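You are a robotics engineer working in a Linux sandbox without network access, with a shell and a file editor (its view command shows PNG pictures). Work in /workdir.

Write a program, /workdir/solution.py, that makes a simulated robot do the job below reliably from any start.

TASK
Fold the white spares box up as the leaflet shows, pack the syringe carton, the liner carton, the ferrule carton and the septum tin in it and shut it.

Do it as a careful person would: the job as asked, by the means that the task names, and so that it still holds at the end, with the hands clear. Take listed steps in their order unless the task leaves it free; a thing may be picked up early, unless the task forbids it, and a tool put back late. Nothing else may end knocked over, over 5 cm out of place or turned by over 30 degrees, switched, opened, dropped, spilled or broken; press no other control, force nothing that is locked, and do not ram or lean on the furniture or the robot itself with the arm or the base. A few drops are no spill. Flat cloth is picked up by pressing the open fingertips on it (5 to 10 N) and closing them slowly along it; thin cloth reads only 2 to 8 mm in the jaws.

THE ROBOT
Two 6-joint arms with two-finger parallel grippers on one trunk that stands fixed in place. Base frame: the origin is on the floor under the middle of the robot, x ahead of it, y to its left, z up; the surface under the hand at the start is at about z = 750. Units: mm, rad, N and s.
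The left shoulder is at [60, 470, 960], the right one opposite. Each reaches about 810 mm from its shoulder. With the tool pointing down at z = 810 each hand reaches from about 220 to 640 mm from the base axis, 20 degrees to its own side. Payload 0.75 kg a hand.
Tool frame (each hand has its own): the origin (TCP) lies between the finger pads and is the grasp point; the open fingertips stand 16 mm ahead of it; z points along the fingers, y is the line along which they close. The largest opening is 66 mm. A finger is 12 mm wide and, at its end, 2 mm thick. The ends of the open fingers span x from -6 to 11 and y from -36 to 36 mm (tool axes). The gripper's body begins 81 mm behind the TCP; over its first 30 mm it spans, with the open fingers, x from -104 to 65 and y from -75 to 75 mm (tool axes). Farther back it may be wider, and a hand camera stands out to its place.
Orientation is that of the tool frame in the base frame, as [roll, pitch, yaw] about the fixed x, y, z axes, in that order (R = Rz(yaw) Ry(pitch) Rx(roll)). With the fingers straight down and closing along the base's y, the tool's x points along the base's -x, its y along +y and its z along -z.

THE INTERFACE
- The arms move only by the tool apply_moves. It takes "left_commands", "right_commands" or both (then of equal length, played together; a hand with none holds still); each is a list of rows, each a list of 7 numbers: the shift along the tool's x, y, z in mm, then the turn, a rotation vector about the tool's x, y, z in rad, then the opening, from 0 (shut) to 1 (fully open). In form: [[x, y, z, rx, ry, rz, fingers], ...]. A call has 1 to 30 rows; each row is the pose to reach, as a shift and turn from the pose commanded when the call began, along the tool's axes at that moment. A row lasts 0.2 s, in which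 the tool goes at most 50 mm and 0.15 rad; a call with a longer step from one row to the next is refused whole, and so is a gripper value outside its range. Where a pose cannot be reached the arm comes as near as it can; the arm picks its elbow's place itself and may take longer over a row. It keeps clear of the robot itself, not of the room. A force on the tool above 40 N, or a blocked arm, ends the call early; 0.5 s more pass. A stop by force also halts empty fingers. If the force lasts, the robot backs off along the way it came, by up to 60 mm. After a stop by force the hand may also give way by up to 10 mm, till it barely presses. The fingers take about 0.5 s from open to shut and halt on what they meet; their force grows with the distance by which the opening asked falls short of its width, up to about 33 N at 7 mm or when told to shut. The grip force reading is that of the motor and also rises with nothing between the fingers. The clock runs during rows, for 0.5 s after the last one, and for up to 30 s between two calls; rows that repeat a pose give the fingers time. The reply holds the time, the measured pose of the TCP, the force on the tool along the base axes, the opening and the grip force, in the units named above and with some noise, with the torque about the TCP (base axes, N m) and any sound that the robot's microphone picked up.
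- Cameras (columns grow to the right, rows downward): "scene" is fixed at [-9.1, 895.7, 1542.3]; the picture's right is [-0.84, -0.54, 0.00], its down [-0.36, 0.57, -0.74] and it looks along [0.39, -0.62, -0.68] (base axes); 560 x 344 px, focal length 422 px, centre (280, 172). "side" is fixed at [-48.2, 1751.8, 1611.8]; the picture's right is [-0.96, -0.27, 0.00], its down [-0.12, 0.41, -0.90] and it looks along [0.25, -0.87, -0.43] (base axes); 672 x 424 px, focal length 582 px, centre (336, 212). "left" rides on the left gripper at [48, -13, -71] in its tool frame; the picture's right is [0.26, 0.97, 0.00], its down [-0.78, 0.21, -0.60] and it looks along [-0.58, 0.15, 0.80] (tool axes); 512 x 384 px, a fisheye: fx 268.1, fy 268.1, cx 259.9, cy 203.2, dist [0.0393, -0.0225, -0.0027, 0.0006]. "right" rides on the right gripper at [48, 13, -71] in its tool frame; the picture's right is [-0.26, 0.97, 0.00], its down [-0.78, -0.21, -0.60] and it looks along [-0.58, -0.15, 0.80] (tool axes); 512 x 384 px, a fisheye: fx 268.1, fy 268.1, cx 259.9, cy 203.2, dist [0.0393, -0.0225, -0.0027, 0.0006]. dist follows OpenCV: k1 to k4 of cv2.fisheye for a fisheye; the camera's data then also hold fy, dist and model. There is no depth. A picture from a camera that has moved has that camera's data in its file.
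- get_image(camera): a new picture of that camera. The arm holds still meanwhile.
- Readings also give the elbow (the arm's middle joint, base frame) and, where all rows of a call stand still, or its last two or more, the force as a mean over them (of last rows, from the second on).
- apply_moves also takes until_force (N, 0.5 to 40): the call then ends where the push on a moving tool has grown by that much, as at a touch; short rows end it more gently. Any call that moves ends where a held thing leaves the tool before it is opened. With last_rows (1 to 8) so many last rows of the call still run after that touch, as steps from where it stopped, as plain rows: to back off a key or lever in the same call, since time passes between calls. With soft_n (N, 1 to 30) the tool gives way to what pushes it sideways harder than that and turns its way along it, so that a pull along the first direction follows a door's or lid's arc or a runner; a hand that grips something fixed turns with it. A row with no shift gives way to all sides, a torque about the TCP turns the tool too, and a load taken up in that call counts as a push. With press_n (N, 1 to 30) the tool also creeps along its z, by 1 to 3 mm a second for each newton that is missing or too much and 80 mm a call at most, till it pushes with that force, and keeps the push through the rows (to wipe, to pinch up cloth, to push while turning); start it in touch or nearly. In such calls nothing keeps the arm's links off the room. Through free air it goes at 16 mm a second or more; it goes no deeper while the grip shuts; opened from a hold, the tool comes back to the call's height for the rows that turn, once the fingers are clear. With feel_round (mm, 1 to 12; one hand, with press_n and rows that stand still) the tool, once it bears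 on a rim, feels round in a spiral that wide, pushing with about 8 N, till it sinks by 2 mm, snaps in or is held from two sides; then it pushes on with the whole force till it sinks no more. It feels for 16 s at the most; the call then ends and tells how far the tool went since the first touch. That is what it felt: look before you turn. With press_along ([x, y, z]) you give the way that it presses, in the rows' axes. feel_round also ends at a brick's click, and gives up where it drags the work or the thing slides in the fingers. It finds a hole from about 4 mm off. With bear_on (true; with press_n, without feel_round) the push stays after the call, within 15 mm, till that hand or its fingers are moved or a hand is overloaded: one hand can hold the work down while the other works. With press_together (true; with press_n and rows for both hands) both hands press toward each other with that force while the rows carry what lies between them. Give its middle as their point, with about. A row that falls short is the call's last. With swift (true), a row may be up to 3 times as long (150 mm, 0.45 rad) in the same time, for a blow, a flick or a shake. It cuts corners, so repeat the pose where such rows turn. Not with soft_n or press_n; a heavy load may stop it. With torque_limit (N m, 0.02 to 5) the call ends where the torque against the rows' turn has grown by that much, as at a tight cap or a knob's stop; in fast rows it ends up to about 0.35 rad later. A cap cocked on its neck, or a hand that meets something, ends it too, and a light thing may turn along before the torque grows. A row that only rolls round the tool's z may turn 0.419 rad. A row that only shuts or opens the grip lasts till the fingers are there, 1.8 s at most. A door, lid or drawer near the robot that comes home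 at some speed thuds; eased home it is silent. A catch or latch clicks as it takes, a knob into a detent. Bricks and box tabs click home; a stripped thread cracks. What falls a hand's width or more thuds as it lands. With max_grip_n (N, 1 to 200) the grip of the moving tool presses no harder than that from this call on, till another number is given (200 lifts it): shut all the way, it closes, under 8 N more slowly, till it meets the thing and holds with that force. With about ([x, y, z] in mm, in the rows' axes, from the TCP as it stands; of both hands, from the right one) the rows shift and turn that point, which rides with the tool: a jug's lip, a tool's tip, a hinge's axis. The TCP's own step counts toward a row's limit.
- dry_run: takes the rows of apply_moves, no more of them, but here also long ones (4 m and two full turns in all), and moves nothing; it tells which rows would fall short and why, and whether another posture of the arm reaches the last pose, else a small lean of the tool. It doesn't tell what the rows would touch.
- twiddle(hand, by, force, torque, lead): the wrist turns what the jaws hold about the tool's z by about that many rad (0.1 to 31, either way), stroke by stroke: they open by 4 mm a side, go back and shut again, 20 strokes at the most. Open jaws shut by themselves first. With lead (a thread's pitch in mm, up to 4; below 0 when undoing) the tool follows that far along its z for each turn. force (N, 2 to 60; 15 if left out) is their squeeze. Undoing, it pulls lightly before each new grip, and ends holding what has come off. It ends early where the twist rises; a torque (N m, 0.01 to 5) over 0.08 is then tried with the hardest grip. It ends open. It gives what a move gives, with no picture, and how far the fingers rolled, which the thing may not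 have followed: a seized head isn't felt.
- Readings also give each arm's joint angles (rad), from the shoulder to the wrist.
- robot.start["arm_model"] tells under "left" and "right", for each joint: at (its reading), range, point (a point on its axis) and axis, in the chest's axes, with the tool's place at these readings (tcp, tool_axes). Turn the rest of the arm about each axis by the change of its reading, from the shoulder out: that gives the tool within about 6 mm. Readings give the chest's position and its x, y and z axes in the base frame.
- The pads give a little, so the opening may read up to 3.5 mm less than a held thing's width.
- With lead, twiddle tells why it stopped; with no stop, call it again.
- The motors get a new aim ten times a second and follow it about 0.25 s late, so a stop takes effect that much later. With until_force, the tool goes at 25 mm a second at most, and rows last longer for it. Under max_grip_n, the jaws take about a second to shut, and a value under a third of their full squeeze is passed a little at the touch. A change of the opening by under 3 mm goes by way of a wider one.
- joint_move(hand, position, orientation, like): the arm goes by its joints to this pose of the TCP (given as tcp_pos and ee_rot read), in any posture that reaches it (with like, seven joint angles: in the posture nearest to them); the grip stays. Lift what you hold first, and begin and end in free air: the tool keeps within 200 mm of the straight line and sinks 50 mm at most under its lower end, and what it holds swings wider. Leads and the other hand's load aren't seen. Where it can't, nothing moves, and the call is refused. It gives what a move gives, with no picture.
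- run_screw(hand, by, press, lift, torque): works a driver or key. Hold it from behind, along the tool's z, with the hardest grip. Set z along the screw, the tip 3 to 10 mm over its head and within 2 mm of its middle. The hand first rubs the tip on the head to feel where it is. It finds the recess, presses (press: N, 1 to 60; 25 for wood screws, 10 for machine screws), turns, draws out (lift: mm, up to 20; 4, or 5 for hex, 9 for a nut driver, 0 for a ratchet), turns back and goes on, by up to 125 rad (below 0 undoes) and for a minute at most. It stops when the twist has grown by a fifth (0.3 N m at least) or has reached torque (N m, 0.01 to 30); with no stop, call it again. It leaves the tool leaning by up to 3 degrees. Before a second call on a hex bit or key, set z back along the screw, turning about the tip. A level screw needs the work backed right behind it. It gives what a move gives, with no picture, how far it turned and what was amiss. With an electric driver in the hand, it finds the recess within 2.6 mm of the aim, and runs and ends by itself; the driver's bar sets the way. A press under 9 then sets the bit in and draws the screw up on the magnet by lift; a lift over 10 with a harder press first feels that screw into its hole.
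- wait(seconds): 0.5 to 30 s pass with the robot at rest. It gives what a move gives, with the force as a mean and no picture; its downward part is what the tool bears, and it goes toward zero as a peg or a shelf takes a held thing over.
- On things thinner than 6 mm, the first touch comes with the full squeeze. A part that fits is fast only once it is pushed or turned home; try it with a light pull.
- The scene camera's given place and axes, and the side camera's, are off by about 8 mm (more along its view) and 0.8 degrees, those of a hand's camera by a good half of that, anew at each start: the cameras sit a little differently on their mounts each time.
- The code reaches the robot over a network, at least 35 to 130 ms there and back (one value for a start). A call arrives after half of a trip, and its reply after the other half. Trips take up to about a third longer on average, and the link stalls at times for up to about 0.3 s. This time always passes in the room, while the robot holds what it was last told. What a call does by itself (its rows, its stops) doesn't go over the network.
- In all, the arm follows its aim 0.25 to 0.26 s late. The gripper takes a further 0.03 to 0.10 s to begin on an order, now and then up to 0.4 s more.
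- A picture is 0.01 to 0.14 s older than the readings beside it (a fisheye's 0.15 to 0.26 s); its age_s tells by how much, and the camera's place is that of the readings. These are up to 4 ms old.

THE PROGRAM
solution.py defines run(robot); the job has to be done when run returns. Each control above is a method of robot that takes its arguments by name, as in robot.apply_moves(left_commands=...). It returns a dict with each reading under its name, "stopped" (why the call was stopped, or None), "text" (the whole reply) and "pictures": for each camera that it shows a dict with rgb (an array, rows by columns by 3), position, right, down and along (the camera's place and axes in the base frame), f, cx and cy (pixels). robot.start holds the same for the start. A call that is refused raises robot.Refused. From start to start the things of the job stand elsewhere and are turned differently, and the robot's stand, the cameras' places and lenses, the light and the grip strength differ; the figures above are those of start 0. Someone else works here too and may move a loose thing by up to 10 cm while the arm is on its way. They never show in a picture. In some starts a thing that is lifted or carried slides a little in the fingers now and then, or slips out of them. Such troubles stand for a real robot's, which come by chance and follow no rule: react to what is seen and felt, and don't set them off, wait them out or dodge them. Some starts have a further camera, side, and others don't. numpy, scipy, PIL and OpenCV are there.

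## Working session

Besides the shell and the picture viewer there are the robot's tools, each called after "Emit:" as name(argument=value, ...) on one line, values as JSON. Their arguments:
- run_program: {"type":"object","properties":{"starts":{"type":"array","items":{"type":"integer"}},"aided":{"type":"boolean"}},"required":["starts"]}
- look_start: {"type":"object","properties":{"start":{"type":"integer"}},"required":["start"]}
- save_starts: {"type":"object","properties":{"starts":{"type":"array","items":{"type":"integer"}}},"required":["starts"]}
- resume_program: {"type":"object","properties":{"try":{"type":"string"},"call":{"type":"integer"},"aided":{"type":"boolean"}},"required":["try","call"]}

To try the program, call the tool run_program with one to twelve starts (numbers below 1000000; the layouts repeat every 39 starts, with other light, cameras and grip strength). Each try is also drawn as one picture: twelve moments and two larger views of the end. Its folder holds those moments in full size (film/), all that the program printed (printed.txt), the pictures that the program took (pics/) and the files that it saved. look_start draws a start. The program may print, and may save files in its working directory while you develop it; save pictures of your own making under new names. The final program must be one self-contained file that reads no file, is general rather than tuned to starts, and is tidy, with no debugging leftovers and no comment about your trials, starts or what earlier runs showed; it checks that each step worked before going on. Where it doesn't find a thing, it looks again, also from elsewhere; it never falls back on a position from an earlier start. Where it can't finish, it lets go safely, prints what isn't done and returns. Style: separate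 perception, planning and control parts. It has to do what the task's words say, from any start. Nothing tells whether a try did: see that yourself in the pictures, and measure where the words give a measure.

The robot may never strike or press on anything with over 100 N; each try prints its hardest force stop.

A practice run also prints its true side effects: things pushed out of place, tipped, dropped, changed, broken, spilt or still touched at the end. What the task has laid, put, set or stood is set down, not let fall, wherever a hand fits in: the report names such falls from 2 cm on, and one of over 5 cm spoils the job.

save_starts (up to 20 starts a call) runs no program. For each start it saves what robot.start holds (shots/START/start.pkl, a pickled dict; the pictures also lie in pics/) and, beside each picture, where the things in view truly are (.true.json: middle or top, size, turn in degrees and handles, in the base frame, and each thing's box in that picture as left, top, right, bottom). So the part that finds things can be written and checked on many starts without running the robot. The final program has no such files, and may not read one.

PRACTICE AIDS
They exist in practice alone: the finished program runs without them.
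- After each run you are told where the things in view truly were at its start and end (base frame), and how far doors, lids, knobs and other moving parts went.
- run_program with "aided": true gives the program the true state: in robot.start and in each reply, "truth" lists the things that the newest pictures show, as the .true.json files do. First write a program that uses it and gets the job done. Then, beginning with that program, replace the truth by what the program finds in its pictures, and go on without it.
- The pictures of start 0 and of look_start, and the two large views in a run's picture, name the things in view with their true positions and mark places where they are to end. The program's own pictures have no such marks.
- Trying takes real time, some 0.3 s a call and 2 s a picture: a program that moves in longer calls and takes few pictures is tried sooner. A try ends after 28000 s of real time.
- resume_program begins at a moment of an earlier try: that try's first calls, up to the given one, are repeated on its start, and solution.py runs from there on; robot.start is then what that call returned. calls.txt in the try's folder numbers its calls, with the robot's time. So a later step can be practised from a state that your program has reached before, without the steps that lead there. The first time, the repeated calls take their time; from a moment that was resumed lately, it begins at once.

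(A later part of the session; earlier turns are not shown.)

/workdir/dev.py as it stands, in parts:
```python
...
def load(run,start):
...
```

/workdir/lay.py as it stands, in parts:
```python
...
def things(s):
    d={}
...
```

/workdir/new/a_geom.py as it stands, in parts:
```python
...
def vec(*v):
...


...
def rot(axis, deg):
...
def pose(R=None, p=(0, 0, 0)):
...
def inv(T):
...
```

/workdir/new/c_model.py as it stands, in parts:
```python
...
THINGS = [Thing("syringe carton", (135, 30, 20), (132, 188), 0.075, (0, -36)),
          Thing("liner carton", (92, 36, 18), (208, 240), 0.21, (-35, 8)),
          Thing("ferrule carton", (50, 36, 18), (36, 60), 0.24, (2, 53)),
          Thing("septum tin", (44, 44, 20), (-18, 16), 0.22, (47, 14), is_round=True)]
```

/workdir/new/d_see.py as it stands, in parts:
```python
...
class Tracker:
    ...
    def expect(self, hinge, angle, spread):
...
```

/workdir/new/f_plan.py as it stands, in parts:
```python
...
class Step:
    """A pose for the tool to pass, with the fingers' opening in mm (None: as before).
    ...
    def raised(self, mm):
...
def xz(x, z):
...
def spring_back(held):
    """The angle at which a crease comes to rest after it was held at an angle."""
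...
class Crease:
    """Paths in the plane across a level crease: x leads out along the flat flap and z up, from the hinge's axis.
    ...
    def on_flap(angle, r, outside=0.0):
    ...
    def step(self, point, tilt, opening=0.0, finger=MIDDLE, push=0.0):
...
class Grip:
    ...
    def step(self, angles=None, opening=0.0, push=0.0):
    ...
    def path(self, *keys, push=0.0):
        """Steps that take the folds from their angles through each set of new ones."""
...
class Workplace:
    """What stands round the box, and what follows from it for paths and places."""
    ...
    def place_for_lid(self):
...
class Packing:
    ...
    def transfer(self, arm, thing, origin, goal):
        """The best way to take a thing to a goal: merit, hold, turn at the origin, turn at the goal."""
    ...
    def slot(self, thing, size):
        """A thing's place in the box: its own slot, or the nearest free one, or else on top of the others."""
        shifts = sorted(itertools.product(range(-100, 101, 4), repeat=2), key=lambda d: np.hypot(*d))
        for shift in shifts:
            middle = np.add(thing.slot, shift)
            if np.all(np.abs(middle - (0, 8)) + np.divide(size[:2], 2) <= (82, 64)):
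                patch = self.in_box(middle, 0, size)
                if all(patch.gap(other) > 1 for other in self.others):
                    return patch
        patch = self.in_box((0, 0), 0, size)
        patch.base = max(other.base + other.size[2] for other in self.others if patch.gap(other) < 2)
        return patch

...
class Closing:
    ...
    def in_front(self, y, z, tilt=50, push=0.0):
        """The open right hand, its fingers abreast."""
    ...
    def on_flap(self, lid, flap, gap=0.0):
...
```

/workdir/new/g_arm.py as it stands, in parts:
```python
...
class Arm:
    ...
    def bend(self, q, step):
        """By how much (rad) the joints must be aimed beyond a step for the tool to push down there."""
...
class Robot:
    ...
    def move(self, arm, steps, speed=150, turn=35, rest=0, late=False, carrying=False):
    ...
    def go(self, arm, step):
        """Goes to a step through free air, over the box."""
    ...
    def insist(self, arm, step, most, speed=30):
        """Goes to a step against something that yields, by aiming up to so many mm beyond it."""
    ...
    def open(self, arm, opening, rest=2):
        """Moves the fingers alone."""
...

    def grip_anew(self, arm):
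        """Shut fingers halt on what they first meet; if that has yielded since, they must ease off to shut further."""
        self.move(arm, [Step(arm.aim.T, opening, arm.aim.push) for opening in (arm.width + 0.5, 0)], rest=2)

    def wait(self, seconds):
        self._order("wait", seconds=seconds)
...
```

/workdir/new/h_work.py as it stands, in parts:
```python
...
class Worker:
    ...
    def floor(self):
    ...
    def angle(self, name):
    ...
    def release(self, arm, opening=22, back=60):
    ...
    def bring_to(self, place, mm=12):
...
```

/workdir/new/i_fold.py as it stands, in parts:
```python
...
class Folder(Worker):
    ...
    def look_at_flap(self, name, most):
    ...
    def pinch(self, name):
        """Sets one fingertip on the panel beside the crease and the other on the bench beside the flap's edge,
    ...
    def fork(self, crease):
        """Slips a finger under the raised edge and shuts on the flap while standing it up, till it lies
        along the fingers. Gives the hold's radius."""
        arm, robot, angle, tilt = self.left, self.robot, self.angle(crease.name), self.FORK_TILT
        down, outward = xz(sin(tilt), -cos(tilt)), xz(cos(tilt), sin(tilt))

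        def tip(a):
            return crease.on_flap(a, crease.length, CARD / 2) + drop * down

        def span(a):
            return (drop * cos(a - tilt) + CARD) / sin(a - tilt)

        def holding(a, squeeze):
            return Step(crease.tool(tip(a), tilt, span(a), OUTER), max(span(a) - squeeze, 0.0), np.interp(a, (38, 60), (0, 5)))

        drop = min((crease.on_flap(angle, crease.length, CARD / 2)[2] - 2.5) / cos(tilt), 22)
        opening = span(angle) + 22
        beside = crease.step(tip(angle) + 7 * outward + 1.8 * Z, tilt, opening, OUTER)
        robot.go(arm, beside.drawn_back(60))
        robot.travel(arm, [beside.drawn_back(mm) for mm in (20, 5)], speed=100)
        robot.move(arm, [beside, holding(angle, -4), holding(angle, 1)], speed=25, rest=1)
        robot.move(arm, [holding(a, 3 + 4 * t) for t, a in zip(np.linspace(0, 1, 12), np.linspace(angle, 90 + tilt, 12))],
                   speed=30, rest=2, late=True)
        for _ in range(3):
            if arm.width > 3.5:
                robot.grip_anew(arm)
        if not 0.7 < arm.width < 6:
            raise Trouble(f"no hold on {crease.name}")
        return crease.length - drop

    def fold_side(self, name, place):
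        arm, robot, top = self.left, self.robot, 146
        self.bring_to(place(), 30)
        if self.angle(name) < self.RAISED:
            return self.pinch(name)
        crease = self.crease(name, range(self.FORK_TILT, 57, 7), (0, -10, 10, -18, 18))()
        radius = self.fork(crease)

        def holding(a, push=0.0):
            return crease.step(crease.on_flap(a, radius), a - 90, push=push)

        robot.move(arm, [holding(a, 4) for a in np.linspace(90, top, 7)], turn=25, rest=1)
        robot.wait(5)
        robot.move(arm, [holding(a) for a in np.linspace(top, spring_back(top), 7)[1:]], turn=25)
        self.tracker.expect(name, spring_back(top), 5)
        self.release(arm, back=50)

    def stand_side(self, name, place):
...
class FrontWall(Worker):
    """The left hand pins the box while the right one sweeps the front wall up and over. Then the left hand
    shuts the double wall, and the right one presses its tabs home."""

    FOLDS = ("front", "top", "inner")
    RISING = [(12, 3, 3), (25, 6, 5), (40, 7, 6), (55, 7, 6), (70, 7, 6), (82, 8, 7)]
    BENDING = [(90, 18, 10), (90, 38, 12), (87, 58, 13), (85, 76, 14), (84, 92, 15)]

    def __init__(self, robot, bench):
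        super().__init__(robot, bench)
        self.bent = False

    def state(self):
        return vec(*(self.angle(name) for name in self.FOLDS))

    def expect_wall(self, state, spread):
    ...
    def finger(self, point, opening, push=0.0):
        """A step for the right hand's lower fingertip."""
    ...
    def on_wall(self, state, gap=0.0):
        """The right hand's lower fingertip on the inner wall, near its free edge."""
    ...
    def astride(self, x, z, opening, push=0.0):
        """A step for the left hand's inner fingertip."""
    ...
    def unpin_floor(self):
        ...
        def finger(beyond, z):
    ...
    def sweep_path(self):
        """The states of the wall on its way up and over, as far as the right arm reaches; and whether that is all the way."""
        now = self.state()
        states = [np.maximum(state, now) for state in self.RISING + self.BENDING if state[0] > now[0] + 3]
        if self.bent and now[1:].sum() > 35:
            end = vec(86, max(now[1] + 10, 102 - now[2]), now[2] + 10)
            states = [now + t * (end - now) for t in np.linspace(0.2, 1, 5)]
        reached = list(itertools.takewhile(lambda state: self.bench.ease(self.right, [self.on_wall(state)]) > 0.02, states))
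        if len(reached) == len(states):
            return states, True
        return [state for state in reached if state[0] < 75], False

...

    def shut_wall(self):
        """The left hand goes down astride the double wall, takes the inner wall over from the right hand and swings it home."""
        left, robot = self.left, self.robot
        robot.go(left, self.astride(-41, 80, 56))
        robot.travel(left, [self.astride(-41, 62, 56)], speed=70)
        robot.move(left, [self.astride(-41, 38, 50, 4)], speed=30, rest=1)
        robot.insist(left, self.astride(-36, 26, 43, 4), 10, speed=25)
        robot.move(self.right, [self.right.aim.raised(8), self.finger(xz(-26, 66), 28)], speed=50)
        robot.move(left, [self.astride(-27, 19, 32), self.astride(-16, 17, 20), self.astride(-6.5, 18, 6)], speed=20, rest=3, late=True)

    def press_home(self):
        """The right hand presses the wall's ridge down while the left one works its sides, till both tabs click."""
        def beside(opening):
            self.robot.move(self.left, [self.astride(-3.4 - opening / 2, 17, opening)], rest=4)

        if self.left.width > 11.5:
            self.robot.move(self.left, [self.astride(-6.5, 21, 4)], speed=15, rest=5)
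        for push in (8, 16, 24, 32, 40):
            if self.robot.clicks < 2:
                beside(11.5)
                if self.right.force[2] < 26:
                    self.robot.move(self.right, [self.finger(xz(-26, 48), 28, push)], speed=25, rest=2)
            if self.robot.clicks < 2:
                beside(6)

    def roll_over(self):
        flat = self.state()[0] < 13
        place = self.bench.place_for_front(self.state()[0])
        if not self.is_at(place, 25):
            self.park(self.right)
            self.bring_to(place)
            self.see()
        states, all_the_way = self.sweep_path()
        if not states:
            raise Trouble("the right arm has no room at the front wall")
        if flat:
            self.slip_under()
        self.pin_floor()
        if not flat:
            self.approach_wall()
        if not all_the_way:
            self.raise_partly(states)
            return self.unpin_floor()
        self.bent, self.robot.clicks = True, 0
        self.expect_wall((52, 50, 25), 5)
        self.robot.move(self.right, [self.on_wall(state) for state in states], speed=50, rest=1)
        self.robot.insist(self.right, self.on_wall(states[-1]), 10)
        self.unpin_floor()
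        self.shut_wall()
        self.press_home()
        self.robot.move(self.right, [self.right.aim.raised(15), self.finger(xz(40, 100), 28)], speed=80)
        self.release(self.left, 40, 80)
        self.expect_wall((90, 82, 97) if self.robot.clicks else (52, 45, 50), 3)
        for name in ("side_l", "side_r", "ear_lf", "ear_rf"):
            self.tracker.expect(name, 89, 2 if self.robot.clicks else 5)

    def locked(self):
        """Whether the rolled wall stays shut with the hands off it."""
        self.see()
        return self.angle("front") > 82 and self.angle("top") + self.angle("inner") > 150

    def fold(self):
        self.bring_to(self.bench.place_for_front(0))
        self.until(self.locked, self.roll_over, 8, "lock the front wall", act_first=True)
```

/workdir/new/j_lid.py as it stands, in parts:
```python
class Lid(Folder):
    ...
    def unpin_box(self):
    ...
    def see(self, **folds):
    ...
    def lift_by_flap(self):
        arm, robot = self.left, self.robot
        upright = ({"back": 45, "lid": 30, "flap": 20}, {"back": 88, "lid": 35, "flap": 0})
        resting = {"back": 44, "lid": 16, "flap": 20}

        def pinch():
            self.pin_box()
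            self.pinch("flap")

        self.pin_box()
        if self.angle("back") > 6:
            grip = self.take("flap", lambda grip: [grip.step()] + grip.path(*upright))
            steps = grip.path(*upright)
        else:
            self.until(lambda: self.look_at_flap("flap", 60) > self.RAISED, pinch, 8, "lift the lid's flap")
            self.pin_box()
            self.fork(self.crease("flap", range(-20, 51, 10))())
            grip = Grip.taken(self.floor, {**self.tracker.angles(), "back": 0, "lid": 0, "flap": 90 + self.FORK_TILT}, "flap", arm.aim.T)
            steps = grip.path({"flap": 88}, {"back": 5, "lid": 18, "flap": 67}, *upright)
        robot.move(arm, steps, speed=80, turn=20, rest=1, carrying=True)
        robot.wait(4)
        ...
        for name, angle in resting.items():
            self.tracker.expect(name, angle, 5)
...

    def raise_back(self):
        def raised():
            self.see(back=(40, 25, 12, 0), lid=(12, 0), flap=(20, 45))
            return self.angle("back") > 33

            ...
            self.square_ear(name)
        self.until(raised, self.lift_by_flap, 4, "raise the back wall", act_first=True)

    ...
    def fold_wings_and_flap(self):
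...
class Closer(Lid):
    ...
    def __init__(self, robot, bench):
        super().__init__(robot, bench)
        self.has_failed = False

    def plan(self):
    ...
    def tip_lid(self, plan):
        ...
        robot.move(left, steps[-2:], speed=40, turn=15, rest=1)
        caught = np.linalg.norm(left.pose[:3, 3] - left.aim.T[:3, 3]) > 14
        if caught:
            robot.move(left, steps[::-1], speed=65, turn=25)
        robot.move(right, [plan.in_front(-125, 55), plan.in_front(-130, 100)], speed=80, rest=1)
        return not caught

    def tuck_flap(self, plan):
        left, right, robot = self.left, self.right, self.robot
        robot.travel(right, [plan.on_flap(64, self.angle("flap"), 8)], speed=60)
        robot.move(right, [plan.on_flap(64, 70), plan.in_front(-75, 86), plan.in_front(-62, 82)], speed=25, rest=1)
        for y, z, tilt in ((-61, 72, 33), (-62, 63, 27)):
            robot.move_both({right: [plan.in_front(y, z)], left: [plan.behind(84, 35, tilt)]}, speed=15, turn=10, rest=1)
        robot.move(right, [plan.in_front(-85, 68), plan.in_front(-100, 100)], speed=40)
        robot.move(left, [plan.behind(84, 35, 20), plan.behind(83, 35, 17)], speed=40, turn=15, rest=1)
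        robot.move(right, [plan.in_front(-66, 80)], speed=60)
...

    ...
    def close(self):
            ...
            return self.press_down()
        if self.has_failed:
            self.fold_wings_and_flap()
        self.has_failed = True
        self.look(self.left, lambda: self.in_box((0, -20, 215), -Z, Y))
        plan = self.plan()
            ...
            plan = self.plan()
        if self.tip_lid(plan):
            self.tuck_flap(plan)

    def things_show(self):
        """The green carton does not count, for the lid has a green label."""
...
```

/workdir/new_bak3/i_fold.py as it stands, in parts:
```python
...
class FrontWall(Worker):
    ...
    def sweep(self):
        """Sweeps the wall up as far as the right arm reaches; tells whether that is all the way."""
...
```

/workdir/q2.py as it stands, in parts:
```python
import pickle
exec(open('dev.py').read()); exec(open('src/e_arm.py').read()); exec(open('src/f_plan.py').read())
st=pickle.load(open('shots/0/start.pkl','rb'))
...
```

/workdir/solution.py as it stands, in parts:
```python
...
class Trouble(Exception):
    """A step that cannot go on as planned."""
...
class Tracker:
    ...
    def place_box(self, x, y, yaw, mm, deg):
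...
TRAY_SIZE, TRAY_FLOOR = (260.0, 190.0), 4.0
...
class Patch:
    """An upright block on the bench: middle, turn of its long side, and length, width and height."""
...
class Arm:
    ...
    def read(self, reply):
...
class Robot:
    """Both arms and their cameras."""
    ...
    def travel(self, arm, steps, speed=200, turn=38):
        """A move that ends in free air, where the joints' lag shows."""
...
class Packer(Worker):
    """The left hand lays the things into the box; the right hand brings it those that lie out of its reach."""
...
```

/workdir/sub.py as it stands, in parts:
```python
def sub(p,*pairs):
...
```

```bash
cd /workdir; sed -n '/^698 /,/^716 /p' runs/094_start323/more.txt | cut -c1-200; python3 - <<'E'
import pickle,numpy as np
for s,ns in ((323,(698,)),(325,(482,)),(334,(592,)),(316,()),):
    L=pickle.load(open(f'/workdir/runs/094_start{s}/log.pkl','rb'))
    for n in ns:
        st={}
        for k,a,r in L[:n+1]:
            for t in r.get('truth') or []:
                if 'now' in t: st[t['name'].replace('white spares box','').replace('box ','')]=round(t['now'])
        print(s,st)
L=pickle.load(open(f'/workdir/runs/094_start323/log.pkl','rb'))
for n in range(703,714):
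    r=L[n][2]; print(n, r['left_wrist_force'], r['left_wrist_torque'], np.round(r['left_joint angles'],2), r['right_wrist_force'])
L=pickle.load(open(f'/workdir/runs/094_start325/log.pkl','rb'))
for n in range(487,499):
    r=L[n][2]; print(n, r['left_wrist_force'], r['left_wrist_torque'], np.round(r['left_joint angles'],2), r['right_wrist_force'])
E
```

```text
698 SEE look<close l ok 24 0.86 0.2s at 394,216,y-3 d(5,1,y-0)
699 1535s go<tip_lid R(44,-329.0,170.7 w66.0 g0 F0) | 389,215,0,y-3 
700 1538s go<tip_lid R(-2,-110.5,96.9 w66.0 g0 F3) | 389,215,0,y-3 
701 1540s tip_lid<close R(-2,-100.8,40.8 w66.0 g0 F5) | 389,215,0,y-3 
702 1541s tip_lid<close R(0,-87.0,41.1 w66.0 g0 F5) | 389,215,0,y-3 
703 1548s go<tip_lid L(-0,309.1,84.8 w65.9 g0 F5) R(0,-86.5,41.1 w66.0 g0 F3) | 389,215,0,y-3 
704 1553s tip_lid<close L(3,71.7,64.8 w65.8 g0 F-0) R(1,-86.5,40.4 w66.0 g0 F2) | 390,212,2,y-4 b=91 l=32 
705 1556s tip_lid<close L(3,61.5,57.9 w65.9 g0 F-6) | 390,211,0,y-4 l=60 
706 1558s tip_lid<close L(3,60.0,59.0 w66.2 g0 F-4) R(1,-130.0,104.8 w66.0 g0 F-7) | 389,209,0,y-4 l=59 
707 1559s tuck_flap<close L(5,59.8,61.5 w66.2 g0 F-2) R(2,-90.1,115.5 w66.0 g0 F1) | 390,207,0,y-4 l=55 fl=59 
708 1562s tuck_flap<close L(5,59.5,62.2 w66.1 g0 F-3) R(0,-63.4,82.4 w66.0 g0 F5) | 390,209,0,y-4 b=88 l=60 fl=101 
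709 1564s tuck_flap<close L(5,56.4,61.0 w66.2 g0 F2) R(0,-62.9,69.0 w66.0 g0 F3) | 390,209,0,y-4 b=91 l=62 fl=109 
710 1566s tuck_flap<close L(5,55.8,60.3 w66.2 g0 F4) R(0,-64.5,57.5 w66.0 g0 F3) | 390,209,0,y-4 l=67 fl=110 
711 1568s tuck_flap<close L(6,53.0,63.0 w66.2 g0 F7) R(2,-103.4,92.9 w66.0 g0 F-10) | 392,205,0,y-4 l=64 fl=50 
712 1570s tuck_flap<close L(11,55.2,64.5 w65.2 g0 F31) R(7,-109.4,90.5 w66.0 g0 F-10) | 396,204,0,y-4 b=88 l=70 fl=33 
713 1571s tuck_flap<close L(15,55.7,64.2 w65.8 g0 F0) R(11,-84.0,58.5 w66.0 g0 F2) | 400,207,0,y-4 t=80 i=99 b=91 l=69 fl=87 lf=91 lb=94 rf=91 STOP stopped in row 4 (right hand): the force on the tool
Trying again to shut the lid: stopped in row 4 (right hand): the force on the tool passed its limit at 40 N (the readings are from after the stop); the commanded pose is now the measured one
714 1572s let_go<until L(18,52.9,74.4 w65.8 g0 F-8) | 400,207,0,y-4 b=88 l=72 fl=83 
715 1574s let_go<until L(18,52.7,74.9 w65.8 g0 F-7) | 400,207,0,y-4 fl=82 lf=90 rf=90 
716 1575s let_go<until L(15,67.3,129.3 w65.8 g0 F-8) | 400,207,0,y-4 
323 {' left front ear': 90, ' left side': 89, ' wall top': 81, ' front wall': 90, ' inner wall': 98, ' left back ear': 95, ' back wall': 35, ' right side': 89, ' left lid wing': 90, ' right back ear': 94, ' lid': 12, ' right lid wing': 92, ' right front ear': 90, ' lid flap': 54}
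325 {' left side': 90, ' left front ear': 90, ' front wall': 90, ' wall top': 81, ' left back ear': 94, ' inner wall': 98, ' back wall': 38, ' right side': 89, ' right front ear': 90, ' left lid wing': 92, ' lid': 13, ' lid flap': 55, ' right back ear': 95, ' right lid wing': 91}
334 {' front wall': 90, ' wall top': 81, ' inner wall': 98, ' right front ear': 90, ' left front ear': 90, ' right side': 89, ' left side': 89, ' back wall': 35, ' right back ear': 95, ' lid': 13, ' left back ear': 94, ' right lid wing': 91, ' left lid wing': 93, ' lid flap': 56}
703 [0.8, 1.1, 4.7] [-0.18, 0.16, -0.19] [-0.57  0.6   0.    1.76  0.75  1.52 -1.  ] [-7.0, -8.3, 3.0]
704 [4.7, 3.9, -0.1] [-0.22, 0.09, -0.26] [-0.01  0.52  0.    2.09  1.26  1.14 -1.03] [-5.1, -8.4, 2.3]
705 [0.9, 3.9, -5.8] [-0.28, 0.2, -0.14] [ 0.15  0.4   0.    2.09  1.    0.88 -0.7 ] [-4.1, -7.3, 4.2]
706 [0.6, 2.2, -4.4] [-0.18, 0.09, -0.1] [ 0.16  0.4   0.    2.08  1.    0.88 -0.69] [8.3, 9.8, -6.9]
707 [-0.6, 3.5, -1.7] [-0.21, 0.03, -0.06] [ 0.16  0.39  0.    2.08  1.    0.88 -0.69] [-12.1, -15.8, 1.0]
708 [1.1, 1.9, -3.2] [-0.14, 0.11, -0.11] [ 0.16  0.39  0.    2.08  1.    0.88 -0.69] [-10.1, -17.3, 5.1]
709 [-0.7, 4.3, 1.5] [-0.44, 0.28, -0.15] [ 0.21  0.36  0.    2.07  0.89  0.82 -0.54] [-8.4, -13.8, 2.6]
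710 [-2.6, 6.1, 4.2] [-0.47, 0.36, -0.22] [ 0.26  0.34  0.    2.06  0.74  0.77 -0.38] [-4.1, -6.6, 2.7]
711 [-4.4, 4.5, 6.7] [-0.5, 0.05, -0.05] [ 0.27  0.34  0.    2.05  0.75  0.77 -0.37] [11.3, 12.9, -9.9]
712 [-14.9, 18.0, 31.1] [-0.99, 0.59, -0.3] [ 0.35  0.32  0.    2.    0.46  0.75 -0.07] [7.3, 0.8, -9.9]
713 [2.1, 1.1, 0.1] [-0.04, -0.34, 0.05] [ 0.35  0.33  0.    2.    0.47  0.75 -0.07] [11.4, 11.7, 1.8]
487 [0.1, 1.8, 5.0] [-0.1, 0.22, -0.19] [-0.48  0.58  0.    1.72  0.65  1.53 -0.93] [-6.2, -8.9, 3.4]
488 [8.7, 4.1, -5.3] [-0.24, 0.09, -0.25] [ 0.04  0.53  0.    2.07  1.12  1.13 -0.99] [-4.8, -8.1, 2.8]
489 [3.3, 3.2, -5.4] [-0.23, 0.18, -0.11] [ 0.21  0.4   0.    2.08  0.89  0.86 -0.67] [-3.0, -5.7, 4.6]
490 [2.3, 0.4, -4.9] [-0.16, 0.16, -0.12] [ 0.21  0.4   0.    2.08  0.89  0.86 -0.67] [4.8, 8.8, -6.7]
491 [4.2, 0.5, -3.7] [-0.13, 0.14, -0.09] [ 0.21  0.4   0.    2.08  0.89  0.86 -0.67] [-6.7, -12.4, 2.2]
492 [3.7, 2.1, -4.0] [-0.1, 0.15, -0.03] [ 0.21  0.4   0.    2.08  0.89  0.86 -0.67] [-10.5, -17.6, 4.8]
493 [0.3, 4.8, -5.9] [-0.13, 0.24, -0.07] [ 0.26  0.38  0.    2.08  0.78  0.79 -0.53] [-8.1, -15.0, 5.1]
494 [0.8, 4.2, -3.5] [-0.23, 0.3, -0.11] [ 0.32  0.36  0.    2.06  0.65  0.74 -0.36] [1.7, -0.1, 5.2]
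495 [0.3, 0.7, -2.9] [-0.12, 0.23, -0.08] [ 0.33  0.36  0.    2.06  0.65  0.74 -0.36] [8.4, 13.5, -5.8]
496 [-6.4, 4.8, 5.4] [-0.06, 0.28, -0.03] [ 0.43  0.36  0.    2.02  0.38  0.7  -0.05] [8.0, 13.4, -6.3]
497 [-7.1, 4.1, 5.0] [-0.05, 0.19, -0.04] [ 0.43  0.36  0.    2.02  0.38  0.7  -0.05] [-9.0, -14.2, 3.7]
498 [-5.3, 3.0, 3.1] [0.01, 0.23, -0.03] [ 0.43  0.36  0.    2.02  0.38  0.7  -0.05] [-9.0, -13.9, 8.9]
```

```bash
cd /workdir; cat lay.py | head -40; cat f19.py | head -40; tail -12 runs/094_start339/more.txt | cut -c1-200; cat sub.py
```

```text
import json,glob,numpy as np
def things(s):
    d={}
    for f in glob.glob(f'/workdir/shots/{s}/pics/*.true.json'):
        j=json.load(open(f))
        for t in (j if isinstance(j,list) else j['things']): d[t['name']]=t
    return d
if __name__=='__main__':
  for s in range(39):
    d=things(s)
    b=d.get('white spares box');t=d.get('grey picking tray') or {'centre':[0,0],'yaw':0}
    its=[d[k]['centre'][:2] if k in d else None for k in ('syringe carton','liner carton','ferrule carton','septum tin')]
    print(s,[int(v) for v in b['centre'][:2]],int(b['yaw']),'tray',[int(v) for v in t['centre'][:2]],int(t['yaw']),'dL',int(np.hypot(b['centre'][0]-60,b['centre'][1]-470)),'dR',int(np.hypot(b['centre'][0]-60,b['centre'][1]+470)),'itemsL',max([int(np.hypot(p[0]-60,p[1]-470)) for p in its if p]),'R',max([int(np.hypot(p[0]-60,p[1]+470)) for p in its if p]))
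import sys,pickle,numpy as np
sys.path.insert(0,'/workdir'); from lay import things
g={'__name__':'s'}; exec(open('solution.py').read(),g); globals().update({k:v for k,v in g.items() if k[0]!='_'})
d=pickle.load(open('runs/094_start331/state_ears.pkl','rb'))
class L: start={**d['start'],'pictures':None}
R=Robot(L); b=Workplace(); R.tracker.belief.x,R.tracker.belief.P=d['x'],d['P']; b.edge,b.tray=d['edge'],Patch(*d['tray']); F=FrontWall(R,b)
print(b.edge,b.tray.middle,b.tray.yaw)
for front,gap,states in ((192,32,F.RISING[:4]),(192,12,F.RISING[:4]),(122,8,F.RISING[3:]+F.BENDING),(104,8,F.RISING[3:]+F.BENDING)):
  print('front',front,gap)
  for yaw in (-10,-20,-30,-40):
    row=''
    for x in (340,355,370,385,400):
        p=b.clear_of_tray(x,235,yaw,93,front,gap); R.tracker.place_box(*p,1,1)
        st=[F.on_wall(np.array(s)) for s in states]+([F.finger(xz(120,5),66)] if front>150 else [])
        row+=f"  ({x},{p[1]:.0f}) {min(b.ease(R.right,[s]) for s in st):5.2f}"
    print(yaw,row)
624 1336s jump<let_go L(11,-1.1,209.0 w65.8 g0 F4) | 387,230,0,y-4 
625 1336s jump<let_go R(67,-332.9,205.8 w66.0 g0 F2) | 387,230,0,y-4 
626 1338s go<look L(0,-0.0,151.2 w65.8 g0 F4) R(67,-333.0,205.0 w66.0 g0 F1) | 387,230,0,y-4 
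627 SEE look<see_inside l ok 30 0.94 0.3s at 388,228,y-4 d(1,-2,y0)
Trouble in pack: could not pack the syringe carton
629 1340s let_go<carry_out L(-1,-1.7,151.5 w65.8 g0 F-4) R(66,-333.4,204.4 w66.0 g0 F1) | 387,230,0,y-4 
630 1341s let_go<carry_out L(-1,-2.1,152.2 w65.8 g0 F-4) | 387,230,0,y-4 
631 1343s let_go<carry_out L(11,-2.2,211.6 w65.8 g0 F-5) | 387,230,0,y-4 
632 1344s let_go<carry_out L(12,-2.2,211.7 w65.8 g0 F-3) | 387,230,0,y-4 
633 1345s jump<let_go L(12,-2.2,209.5 w65.8 g0 F3) | 387,230,0,y-4 
634 1345s jump<let_go R(66,-333.1,200.9 w66.0 g0 F2) | 387,230,0,y-4 
TROUBLE gave up pack
def sub(p,*pairs):
    p='/workdir/new/'+p; s=open(p).read()
    for a,b in zip(pairs[::2],pairs[1::2]):
        assert s.count(a)>=1,(p,a); s=s.replace(a,b)
    open(p,'w').write(s)
```

```bash
cd /workdir; cat > ed1.py <<'E'
from sub import sub
sub('g_arm.py','''    def grip_anew(self, arm):
        """Shut fingers halt on what they first meet; if that has yielded since, they must ease off to shut further."""
        self.move(arm, [Step(arm.aim.T, opening, arm.aim.push) for opening in (arm.width + 0.5, 0)], rest=2)

''','')
sub('i_fold.py','''        for _ in range(3):
            if arm.width > 3.5:
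                robot.grip_anew(arm)
        if not 0.7 < arm.width < 6:
''','''        if not 0.7 < arm.width < 10.5:
''',
'''        along the fingers. Gives the hold's radius."""''','''        along the fingers or is wedged between them. Gives the hold's radius."""''',
'''    def fold_side(self, name, place):
        arm, robot, top = self.left, self.robot, 146
        self.bring_to(place(), 30)
        if self.angle(name) < self.RAISED:
            return self.pinch(name)
        crease = self.crease(name, range(self.FORK_TILT, 57, 7), (0, -10, 10, -18, 18))()
        radius = self.fork(crease)

        def holding(a, push=0.0):
            return crease.step(crease.on_flap(a, radius), a - 90, push=push)

        robot.move(arm, [holding(a, 4) for a in np.linspace(90, top, 7)], turn=25, rest=1)
        robot.wait(5)
        robot.move(arm, [holding(a) for a in np.linspace(top, spring_back(top), 7)[1:]], turn=25)
        self.tracker.expect(name, spring_back(top), 5)
        self.release(arm, back=50)
''','''    def bend(self, crease, radius, top):
        """Turns a flap that the fingers have forked about its crease, holds it there a while and lets it go."""
        def holding(a, push=0.0):
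            return crease.step(crease.on_flap(a, radius), a - 90, push=push)

        arm, robot, rest = self.left, self.robot, spring_back(top)
        robot.move(arm, [holding(a, 4) for a in np.linspace(90, top, 7)], turn=25, rest=1)
        robot.wait(5)
        robot.move(arm, [holding(a) for a in np.linspace(top, max(rest, 90 + self.FORK_TILT), 7)[1:]], turn=25)
        self.tracker.expect(crease.name, rest, 5)
        self.release(arm, back=50)

    def fold_side(self, name, place):
        self.bring_to(place(), 30)
        if self.angle(name) < self.RAISED:
            return self.pinch(name)
        crease = self.crease(name, range(self.FORK_TILT, 57, 7), (0, -10, 10, -18, 18))()
        self.bend(crease, self.fork(crease), 146)
''',
'''    BENDING = [(90, 18, 10), (90, 38, 12), (87, 58, 13), (85, 76, 14), (84, 92, 15)]''',
'''    BENDING = [(92, 18, 10), (95, 38, 12), (93, 56, 14), (90, 72, 16), (88, 86, 16)]''',
'''            end = vec(86, max(now[1] + 10, 102 - now[2]), now[2] + 10)''','''            end = vec(89, max(now[1] + 10, 102 - now[2]), now[2] + 10)''',
'''    def shut_wall(self):''','''    def sweep(self, states):
        """Pushes the wall hard against the ears, whose edges then make both of its upper creases bend.
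        At last the fingertip draws back a little, so that the ears can slip flat."""
        right, robot, outward = self.right, self.robot, -self.floor[:3, 1]
        self.bent = True
        self.expect_wall((52, 50, 25), 5)
        robot.move(right, [self.on_wall(state) for state in states], speed=50, rest=1)
        robot.insist(right, self.on_wall(states[-1]), 8)
        start, aim = right.pose[:3, 3], right.aim
        for mm in (5, 8, 11, 14):
            if (right.pose[:3, 3] - start) @ outward < 3.5:
                robot.move(right, [Step(pose(None, mm * outward) @ aim.T, aim.opening, aim.push)], speed=12, rest=1)

    def shut_wall(self):''',
'''            if self.robot.clicks < 2:
                beside(6)
''','''            if self.robot.clicks < 2:
                beside(6)

    def rock(self):
        """Tips the shut wall outward and back, which frees tabs that stand on the floor beside their slots."""
        frame = Crease(self.floor, "front").frame

        def tipped(angle, opening):
            return Step(frame @ pose(rot(Y, angle)) @ inv(frame) @ self.astride(-3.4 - opening / 2, 17, opening).T, opening)

        self.robot.move(self.right, [self.finger(xz(-26, 66), 28)], speed=40)
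        self.robot.move(self.left, [tipped(0, 6), tipped(10, 6), tipped(10, 14), tipped(0, 14), tipped(0, 11.5)], speed=10, turn=12, rest=2)

    def latch(self):
        self.robot.clicks = 0
        self.press_home()
        for _ in range(2):
            if self.robot.clicks < 2 and self.left.width < 12.5:
                self.rock()
                self.press_home()
        self.robot.move(self.right, [self.right.aim.raised(15), self.finger(xz(40, 100), 28)], speed=80)
        self.release(self.left, 40, 80)
        self.expect_wall((90, 82, 97) if self.robot.clicks else (52, 45, 50), 3)
        for name in ("side_l", "side_r", "ear_lf", "ear_rf"):
            self.tracker.expect(name, 89, 2 if self.robot.clicks else 5)
''',
'''        self.bent, self.robot.clicks = True, 0
        self.expect_wall((52, 50, 25), 5)
        self.robot.move(self.right, [self.on_wall(state) for state in states], speed=50, rest=1)
        self.robot.insist(self.right, self.on_wall(states[-1]), 10)
        self.unpin_floor()
        self.shut_wall()
        self.press_home()
        self.robot.move(self.right, [self.right.aim.raised(15), self.finger(xz(40, 100), 28)], speed=80)
        self.release(self.left, 40, 80)
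        self.expect_wall((90, 82, 97) if self.robot.clicks else (52, 45, 50), 3)
        for name in ("side_l", "side_r", "ear_lf", "ear_rf"):
            self.tracker.expect(name, 89, 2 if self.robot.clicks else 5)
''','''        self.sweep(states)
        self.unpin_floor()
        self.shut_wall()
        self.latch()
''')
E
python3 ed1.py; grep -n "def rot" -A6 new/a_geom.py; grep -c "click" runs/089_*/more.txt runs/094_*/more.txt | tr '\n' ' '; grep -h -o "heard.*" runs/089_*/more.txt runs/094_*/more.txt | sort | uniq -c
```

```text
41:def rot(axis, deg):
42-    return Rotation.from_rotvec(unit(axis) * np.radians(deg)).as_matrix()
43-
44-
45-def pose(R=None, p=(0, 0, 0)):
46-    T = np.eye(4)
47-    if R is not None:
runs/089_start234/more.txt:0 runs/089_start236/more.txt:1 runs/089_start240/more.txt:0 runs/089_start246/more.txt:0 runs/089_start250/more.txt:0 runs/089_start252/more.txt:0 runs/089_start255/more.txt:0 runs/089_start258/more.txt:0 runs/089_start266/more.txt:0 runs/089_start268/more.txt:0 runs/089_start270/more.txt:0 runs/089_start271/more.txt:0 runs/094_start313/more.txt:0 runs/094_start316/more.txt:1 runs/094_start319/more.txt:1 runs/094_start321/more.txt:1 runs/094_start323/more.txt:1 runs/094_start325/more.txt:1 runs/094_start331/more.txt:0 runs/094_start334/more.txt:1 runs/094_start339/more.txt:1 runs/094_start341/more.txt:0 runs/094_start343/more.txt:1 runs/094_start345/more.txt:1      10 heard: click, click 
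```

```bash
cd /workdir; cat > ed2.py <<'E'
from sub import sub
sub('i_fold.py','''        self.bent = True
        self.expect_wall''','''        self.bent, robot.clicks = True, 0
        self.expect_wall''','''        self.robot.clicks = 0
        self.press_home()
''','''        self.press_home()
''',
'''    def roll_over(self):
        flat =''','''    def looks_shut(self):
        return self.angle("front") > 82 and self.angle("top") + self.angle("inner") > 150

    def latch_anew(self):
        self.robot.go(self.right, self.finger(xz(-26, 80), 28))
        self.robot.go(self.left, self.astride(-20, 80, 33))
        self.robot.move(self.left, [self.astride(-20, 21, 33)], speed=40, rest=1)
        self.latch()

    def roll_over(self):
        if self.looks_shut():
            return self.latch_anew()
        flat =''',
'''        """Whether the rolled wall stays shut with the hands off it."""
        self.see()
        return self.angle("front") > 82 and self.angle("top") + self.angle("inner") > 150
''','''        """Whether both tabs have clicked and the rolled wall stays shut with the hands off it."""
        self.see()
        return self.looks_shut() and self.robot.clicks >= 2
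''','self.roll_over, 8,','self.roll_over, 6,')
sub('j_lid.py','''        if self.angle("back") > 6:
''','''        if self.angle("back") + self.angle("lid") > 12:
''','''self.look_at_flap("flap", 60)''','''self.look_at_flap("flap", 70)''',
'''            self.fork(self.crease("flap", range(-20, 51, 10))())
''','''            crease = self.crease("flap", range(-20, 51, 10))()
            radius = self.fork(crease)
            if arm.width > 3.3:     # too loose a hold to lift by, but a flap that stands steeper gives a better one
                self.bend(crease, radius, 104)
                return self.unpin_box()
''',
'''            self.see(back=(40, 25, 12, 0), lid=(12, 0), flap=(20, 45))''','''            self.see(back=(40, 25, 12, 0), lid=(12, 0, 40), flap=(20, 45))''',
'''self.lift_by_flap, 4,''','''self.lift_by_flap, 6,''',
'''        self.has_failed = False
''','''        self.wing_caught = False
''',
'''        caught = np.linalg.norm(left.pose[:3, 3] - left.aim.T[:3, 3]) > 14
        if caught:
            robot.move(left, steps[::-1], speed=65, turn=25)
        robot.move(right, [plan.in_front(-125, 55), plan.in_front(-130, 100)], speed=80, rest=1)
        return not caught
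''','''        self.wing_caught = np.linalg.norm(left.pose[:3, 3] - left.aim.T[:3, 3]) > 14
        if self.wing_caught:
            robot.move(left, steps[::-1], speed=65, turn=25)
        robot.move(right, [plan.in_front(-128, 55), plan.in_front(-135, 150)], speed=90, rest=1)
''',
'''        robot.travel(right, [plan.on_flap(64, self.angle("flap"), 8)], speed=60)
''','''        robot.travel(right, [plan.in_front(-88, 158), plan.on_flap(64, self.angle("flap"), 8)], speed=60)
''',
'''        robot.move(right, [plan.in_front(-85, 68), plan.in_front(-100, 100)], speed=40)
''','''        if left.pose[2, 3] - left.aim.T[2, 3] > 8:
            robot.move(right, [plan.in_front(-128, 70)], speed=40)
            raise Trouble("the lid does not come down")
        robot.move(right, [plan.in_front(-85, 68), plan.in_front(-100, 100)], speed=40)
''',
'''        if self.has_failed:
            self.fold_wings_and_flap()
        self.has_failed = True
''','''        if self.wing_caught:
            self.fold_wings_and_flap()
''',
'''        if self.tip_lid(plan):
            self.tuck_flap(plan)
''','''        self.tip_lid(plan)
        if not self.wing_caught:
            self.tuck_flap(plan)
''')
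sub('c_model.py','(-35, 8)','(-30, 8)','(47, 14)','(51, 14)')
sub('f_plan.py','np.abs(middle - (0, 8)) + np.divide(size[:2], 2) <= (82, 64)','np.abs(middle - (0, 9)) + np.divide(size[:2], 2) <= (77, 65)')
E
python3 ed2.py; ./mk; cat > pk.py <<'E'
import sys,pickle,time,numpy as np
sys.path.insert(0,'/workdir'); from lay import things
g={'__name__':'s'}; exec(open('solution.py').read(),g); globals().update({k:v for k,v in g.items() if k[0]!='_'})
d=pickle.load(open('runs/094_start339/state_wings.pkl','rb'))
class L: start={**d['start'],'pictures':None}
R=Robot(L); b=Workplace(); R.tracker.belief.x,R.tracker.belief.P=d['x'],d['P']
print(d['edge'], d['tray'])
for s in map(int,sys.argv[1:]):
    T=things(s); t=T.get('grey picking tray')
    if not t or any(th.name not in T for th in THINGS): print(s,'no truth'); continue
    b.edge=d['edge']; b.tray=Patch(t['centre'][:2],t['yaw'],d['tray'][2]); R.tracker.place_box(*b.place_for_lid(),1,1)
    P=Packer(R,b); P.places={th:Patch(T[th.name]['centre'][:2],T[th.name]['yaw'],th.size,TRAY_FLOOR) for th in THINGS}
    out=''
    for th in sorted(THINGS,key=lambda th:np.linalg.norm(P.places[th].middle-R.left.chain.shoulder[:2])):
        plan,o=P.plan(th),P.places[th]; sl=plan.slot(th,o.size); m=plan.transfer(R.left,th,o,sl)[0]; out+=f" | {th.name[:4]} {o.middle.round()} {m:.2f}"
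        if m<=0.25: out+=f" R{plan.transfer(R.right,th,o,o)[0]:.2f} L{plan.transfer(R.left,th,o,o)[0]:.2f}"
        P.places[th]=sl
    print(s,np.round(b.place_for_lid()),out,flush=True)
E
python3 - <<'E'
import sys; sys.path.insert(0,'/workdir'); from lay import things
print({k:v for k,v in things(27).items() if k in('syringe carton','grey picking tray')})
E
time (python3 pk.py $(seq 0 19) > pk1.txt & python3 pk.py $(seq 20 38) > pk2.txt; wait); cat pk1.txt pk2.txt
```

```text
ok
{'syringe carton': {'name': 'syringe carton', 'centre': [502.0, -40.0, 764.0], 'size': [135.0, 30.0, 20.0], 'yaw': -25.0, 'tilt': 0, 'foot_top_z': [754.0, 774.0]}, 'grey picking tray': {'name': 'grey picking tray', 'centre': [462.0, -119.0, 756.0], 'size': [190.0, 260.0, 12.0], 'yaw': -27.0, 'tilt': 0, 'foot_top_z': [750.0, 762.0], 'box': [30, 33, 190, 208]}}
227.19329443623388 (array([ 460., -116.]), np.float64(64.0), array([260., 190.,  12.]))
0 [390. 225.  -5.]  | ferr [351. -59.] 0.80 | sept [ 304. -132.] 0.63 | line [ 404. -131.] -2.00 R1.00 L-2.00 | syri [ 466. -183.] -2.00 R1.00 L-2.00
1 [390. 225.  -5.]  | syri [467. -69.] -0.44 R0.90 L-0.44 | line [ 444. -146.] -2.00 R1.00 L-2.00 | ferr [ 399. -224.] -2.00 R1.00 L-2.00 | sept [ 485. -238.] -2.00 R1.00 L-2.00
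2 [390. 225.  -5.]  | ferr [368. -63.] 0.70 | line [454. -86.] -0.04 R1.00 L-0.04 | sept [ 376. -149.] 0.16 R1.00 L0.16 | syri [535. -88.] -2.00 R0.37 L-2.00
3 [390. 225.  -5.]  | ferr [264. -87.] 0.38 | line [ 350. -112.] 0.60 | sept [ 271. -173.] 0.11 R1.00 L0.11 | syri [ 431. -115.] -0.07 R1.00 L-0.07
4 [390. 225.  -5.]  | syri [442. -24.] 0.65 | line [393. -88.] 0.50 | ferr [ 323. -144.] -0.17 R1.00 L-0.17 | sept [ 397. -188.] -2.00 R1.00 L-2.00
5 [390. 225.  -5.]  | syri [495. -16.] 0.35 | line [466. -92.] -0.50 R1.00 L-0.50 | ferr [ 415. -166.] -2.00 R1.00 L-2.00 | sept [ 500. -186.] -2.00 R1.00 L-2.00
6 [390. 225.  -5.]  | syri [318.  12.] 0.85 | line [373. -47.] 0.03 R1.00 L0.03 | sept [473. -58.] 0.52 | ferr [ 417. -125.] -0.01 R1.00 L-0.01
7 [390. 225.  -5.]  | syri [330. -60.] 0.75 | sept [485.  10.] 0.72 | line [411. -57.] 0.50 | ferr [499. -76.] -0.28 R0.86 L-0.28
8 [390. 225.  -5.]  | ferr [387. -68.] 0.70 | line [471. -99.] -2.00 R1.00 L-2.00 | sept [ 387. -155.] -0.02 R1.00 L-0.02 | syri [ 551. -108.] -2.00 R0.37 L-2.00
9 [390. 225.  -5.]  | ferr [ 355. -172.] -0.91 R1.00 L-0.91 | sept [ 335. -257.] -2.00 R1.00 L-2.00 | line [ 429. -223.] -2.00 R1.00 L-2.00 | syri [ 505. -252.] -2.00 R1.00 L-2.00
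10 [390. 225.  -5.]  | ferr [351. -75.] 0.70 | sept [ 335. -161.] 0.29 | line [ 428. -123.] -2.00 R1.00 L-2.00 | syri [ 504. -148.] -2.00 R1.00 L-2.00
11 [390. 225.  -5.]  | syri [354. -67.] 0.46 | line [ 419. -114.] -2.00 R1.00 L-2.00 | sept [ 519. -106.] -2.00 R0.90 L-2.00 | ferr [ 478. -183.] -2.00 R1.00 L-2.00
12 no truth
13 [390. 225.  -5.]  | sept [ 343. -155.] 0.31 | ferr [ 424. -125.] 0.13 R1.00 L0.13 | line [ 423. -215.] -2.00 R1.00 L-2.00 | syri [ 442. -293.] -2.00 R1.00 L-2.00
14 [390. 225.  -5.]  | syri [ 416. -178.] -2.00 R1.00 L-2.00 | line [ 368. -243.] -2.00 R1.00 L-2.00 | ferr [ 299. -301.] -2.00 R1.00 L-2.00 | sept [ 375. -343.] -2.00 R1.00 L-2.00
15 [390. 225.  -5.]  | sept [462. -45.] 0.60 | line [ 454. -145.] -1.01 R1.00 L-1.01 | ferr [531. -98.] -2.00 R0.80 L-2.00 | syri [ 397. -201.] -2.00 R1.00 L-2.00
16 [390. 235.  -5.]  | ferr [280.  56.] 1.00 | sept [264. -29.] 1.00 | line [357.   9.] 0.95 | syri [433. -16.] 0.57
17 [390. 225.  -5.]  | sept [487. -15.] 0.70 | ferr [565. -53.] -2.00 R0.30 L-2.00 | line [ 500. -115.] -2.00 R0.90 L-2.00 | syri [ 456. -182.] -2.00 R1.00 L-2.00
18 no truth
19 [390. 239.  -5.]  | syri [496.  98.] 0.75 | line [463.  24.] 0.69 | ferr [408. -46.] 0.52 | sept [491. -72.] 0.19 R0.90 L0.19
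227.19329443623388 (array([ 460., -116.]), np.float64(64.0), array([260., 190.,  12.]))
20 [390. 225.  -5.]  | sept [362. -41.] 0.87 | ferr [447. -57.] 0.12 R0.90 L0.12 | line [ 400. -133.] -2.00 R1.00 L-2.00 | syri [ 375. -210.] -2.00 R1.00 L-2.00
21 [390. 225.  -5.]  | ferr [ 383. -154.] -0.13 R1.00 L-0.13 | line [ 469. -181.] -2.00 R1.00 L-2.00 | sept [ 389. -241.] -2.00 R1.00 L-2.00 | syri [ 549. -186.] -2.00 R0.90 L-2.00
22 [390. 225.  -5.]  | syri [391. -51.] -0.14 R1.00 L-0.14 | line [ 395. -132.] -2.00 R1.00 L-2.00 | ferr [ 377. -220.] -2.00 R1.00 L-2.00 | sept [ 463. -205.] -2.00 R1.00 L-2.00
23 [390. 225.  -5.]  | sept [423. -59.] 0.70 | ferr [510. -67.] -2.00 R0.75 L-2.00 | line [ 470. -148.] -2.00 R1.00 L-2.00 | syri [ 453. -227.] -2.00 R1.00 L-2.00
24 [390. 225.  -5.]  | syri [ 403. -184.] -2.00 R1.00 L-2.00 | line [ 410. -264.] -2.00 R1.00 L-2.00 | ferr [ 397. -353.] -2.00 R1.00 L-2.00 | sept [ 482. -334.] -2.00 R1.00 L-2.00
25 [390. 225.  -5.]  | syri [358. -74.] 0.42 | line [ 334. -151.] -2.00 R1.00 L-2.00 | ferr [ 288. -228.] -2.00 R1.00 L-2.00 | sept [ 374. -243.] -2.00 R1.00 L-2.00
26 [390. 225.  -5.]  | sept [337. -42.] 0.90 | ferr [423. -35.] 0.71 | line [ 399. -121.] -2.00 R1.00 L-2.00 | syri [ 395. -202.] -2.00 R1.00 L-2.00
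27 [390. 225.  -5.]  | syri [502. -40.] 0.26 | line [ 457. -107.] -0.22 R1.00 L-0.22 | ferr [ 390. -168.] -2.00 R1.00 L-2.00 | sept [ 468. -207.] -2.00 R1.00 L-2.00
28 [390. 225.  -5.]  | syri [329. -93.] -0.15 R1.00 L-0.15 | line [ 382. -154.] -2.00 R1.00 L-2.00 | sept [ 481. -169.] -2.00 R1.00 L-2.00 | ferr [ 423. -234.] -2.00 R1.00 L-2.00
29 [390. 225.  -5.]  | syri [ 413. -184.] -2.00 R1.00 L-2.00 | line [ 482. -224.] -2.00 R1.00 L-2.00 | sept [ 581. -207.] -2.00 R0.90 L-2.00 | ferr [ 547. -287.] -2.00 R1.00 L-2.00
30 [390. 225.  -5.]  | ferr [311. -91.] 0.70 | line [ 393. -127.] -0.17 R1.00 L-0.17 | sept [ 307. -178.] 0.19 R1.00 L0.19 | syri [ 473. -141.] -2.00 R1.00 L-2.00
31 [390. 225.  -5.]  | ferr [ 371. -110.] 0.52 | syri [509. -12.] 0.49 | line [450. -67.] 0.41 | sept [ 437. -166.] -2.00 R1.00 L-2.00
32 no truth
33 [390. 225.  -5.]  | sept [356. -47.] 0.87 | ferr [442. -53.] 0.42 | line [ 404. -135.] -2.00 R1.00 L-2.00 | syri [ 389. -214.] -2.00 R1.00 L-2.00
34 [390. 225.  -5.]  | sept [ 308. -206.] -0.36 R1.00 L-0.36 | ferr [ 394. -191.] -2.00 R1.00 L-2.00 | line [ 377. -280.] -2.00 R1.00 L-2.00 | syri [ 381. -360.] -2.00 R1.00 L-2.00
35 [390. 225.  -5.]  | sept [456. -93.] 0.26 | ferr [ 536. -127.] -2.00 R0.88 L-2.00 | line [ 474. -192.] -2.00 R1.00 L-2.00 | syri [ 434. -262.] -2.00 R1.00 L-2.00
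36 [390. 225.  -5.]  | ferr [461.  28.] 0.80 | sept [396. -30.] 0.80 | line [493. -56.] -2.00 R0.80 L-2.00 | syri [ 540. -122.] -2.00 R0.80 L-2.00
37 [390. 225.  -5.]  | ferr [447. -80.] 0.07 R1.00 L0.07 | sept [ 443. -167.] -2.00 R1.00 L-2.00 | line [ 529. -115.] -2.00 R0.80 L-2.00 | syri [ 609. -129.] -2.00 R-2.00 L-2.00
38 [390. 225.  -5.]  | syri [382. -99.] -2.00 R1.00 L-2.00 | line [ 398. -178.] -2.00 R1.00 L-2.00 | ferr [ 394. -268.] -2.00 R1.00 L-2.00 | sept [ 477. -240.] -2.00 R1.00 L-2.00
real	0m19.406s
user	0m34.512s
sys	0m0.184s
```

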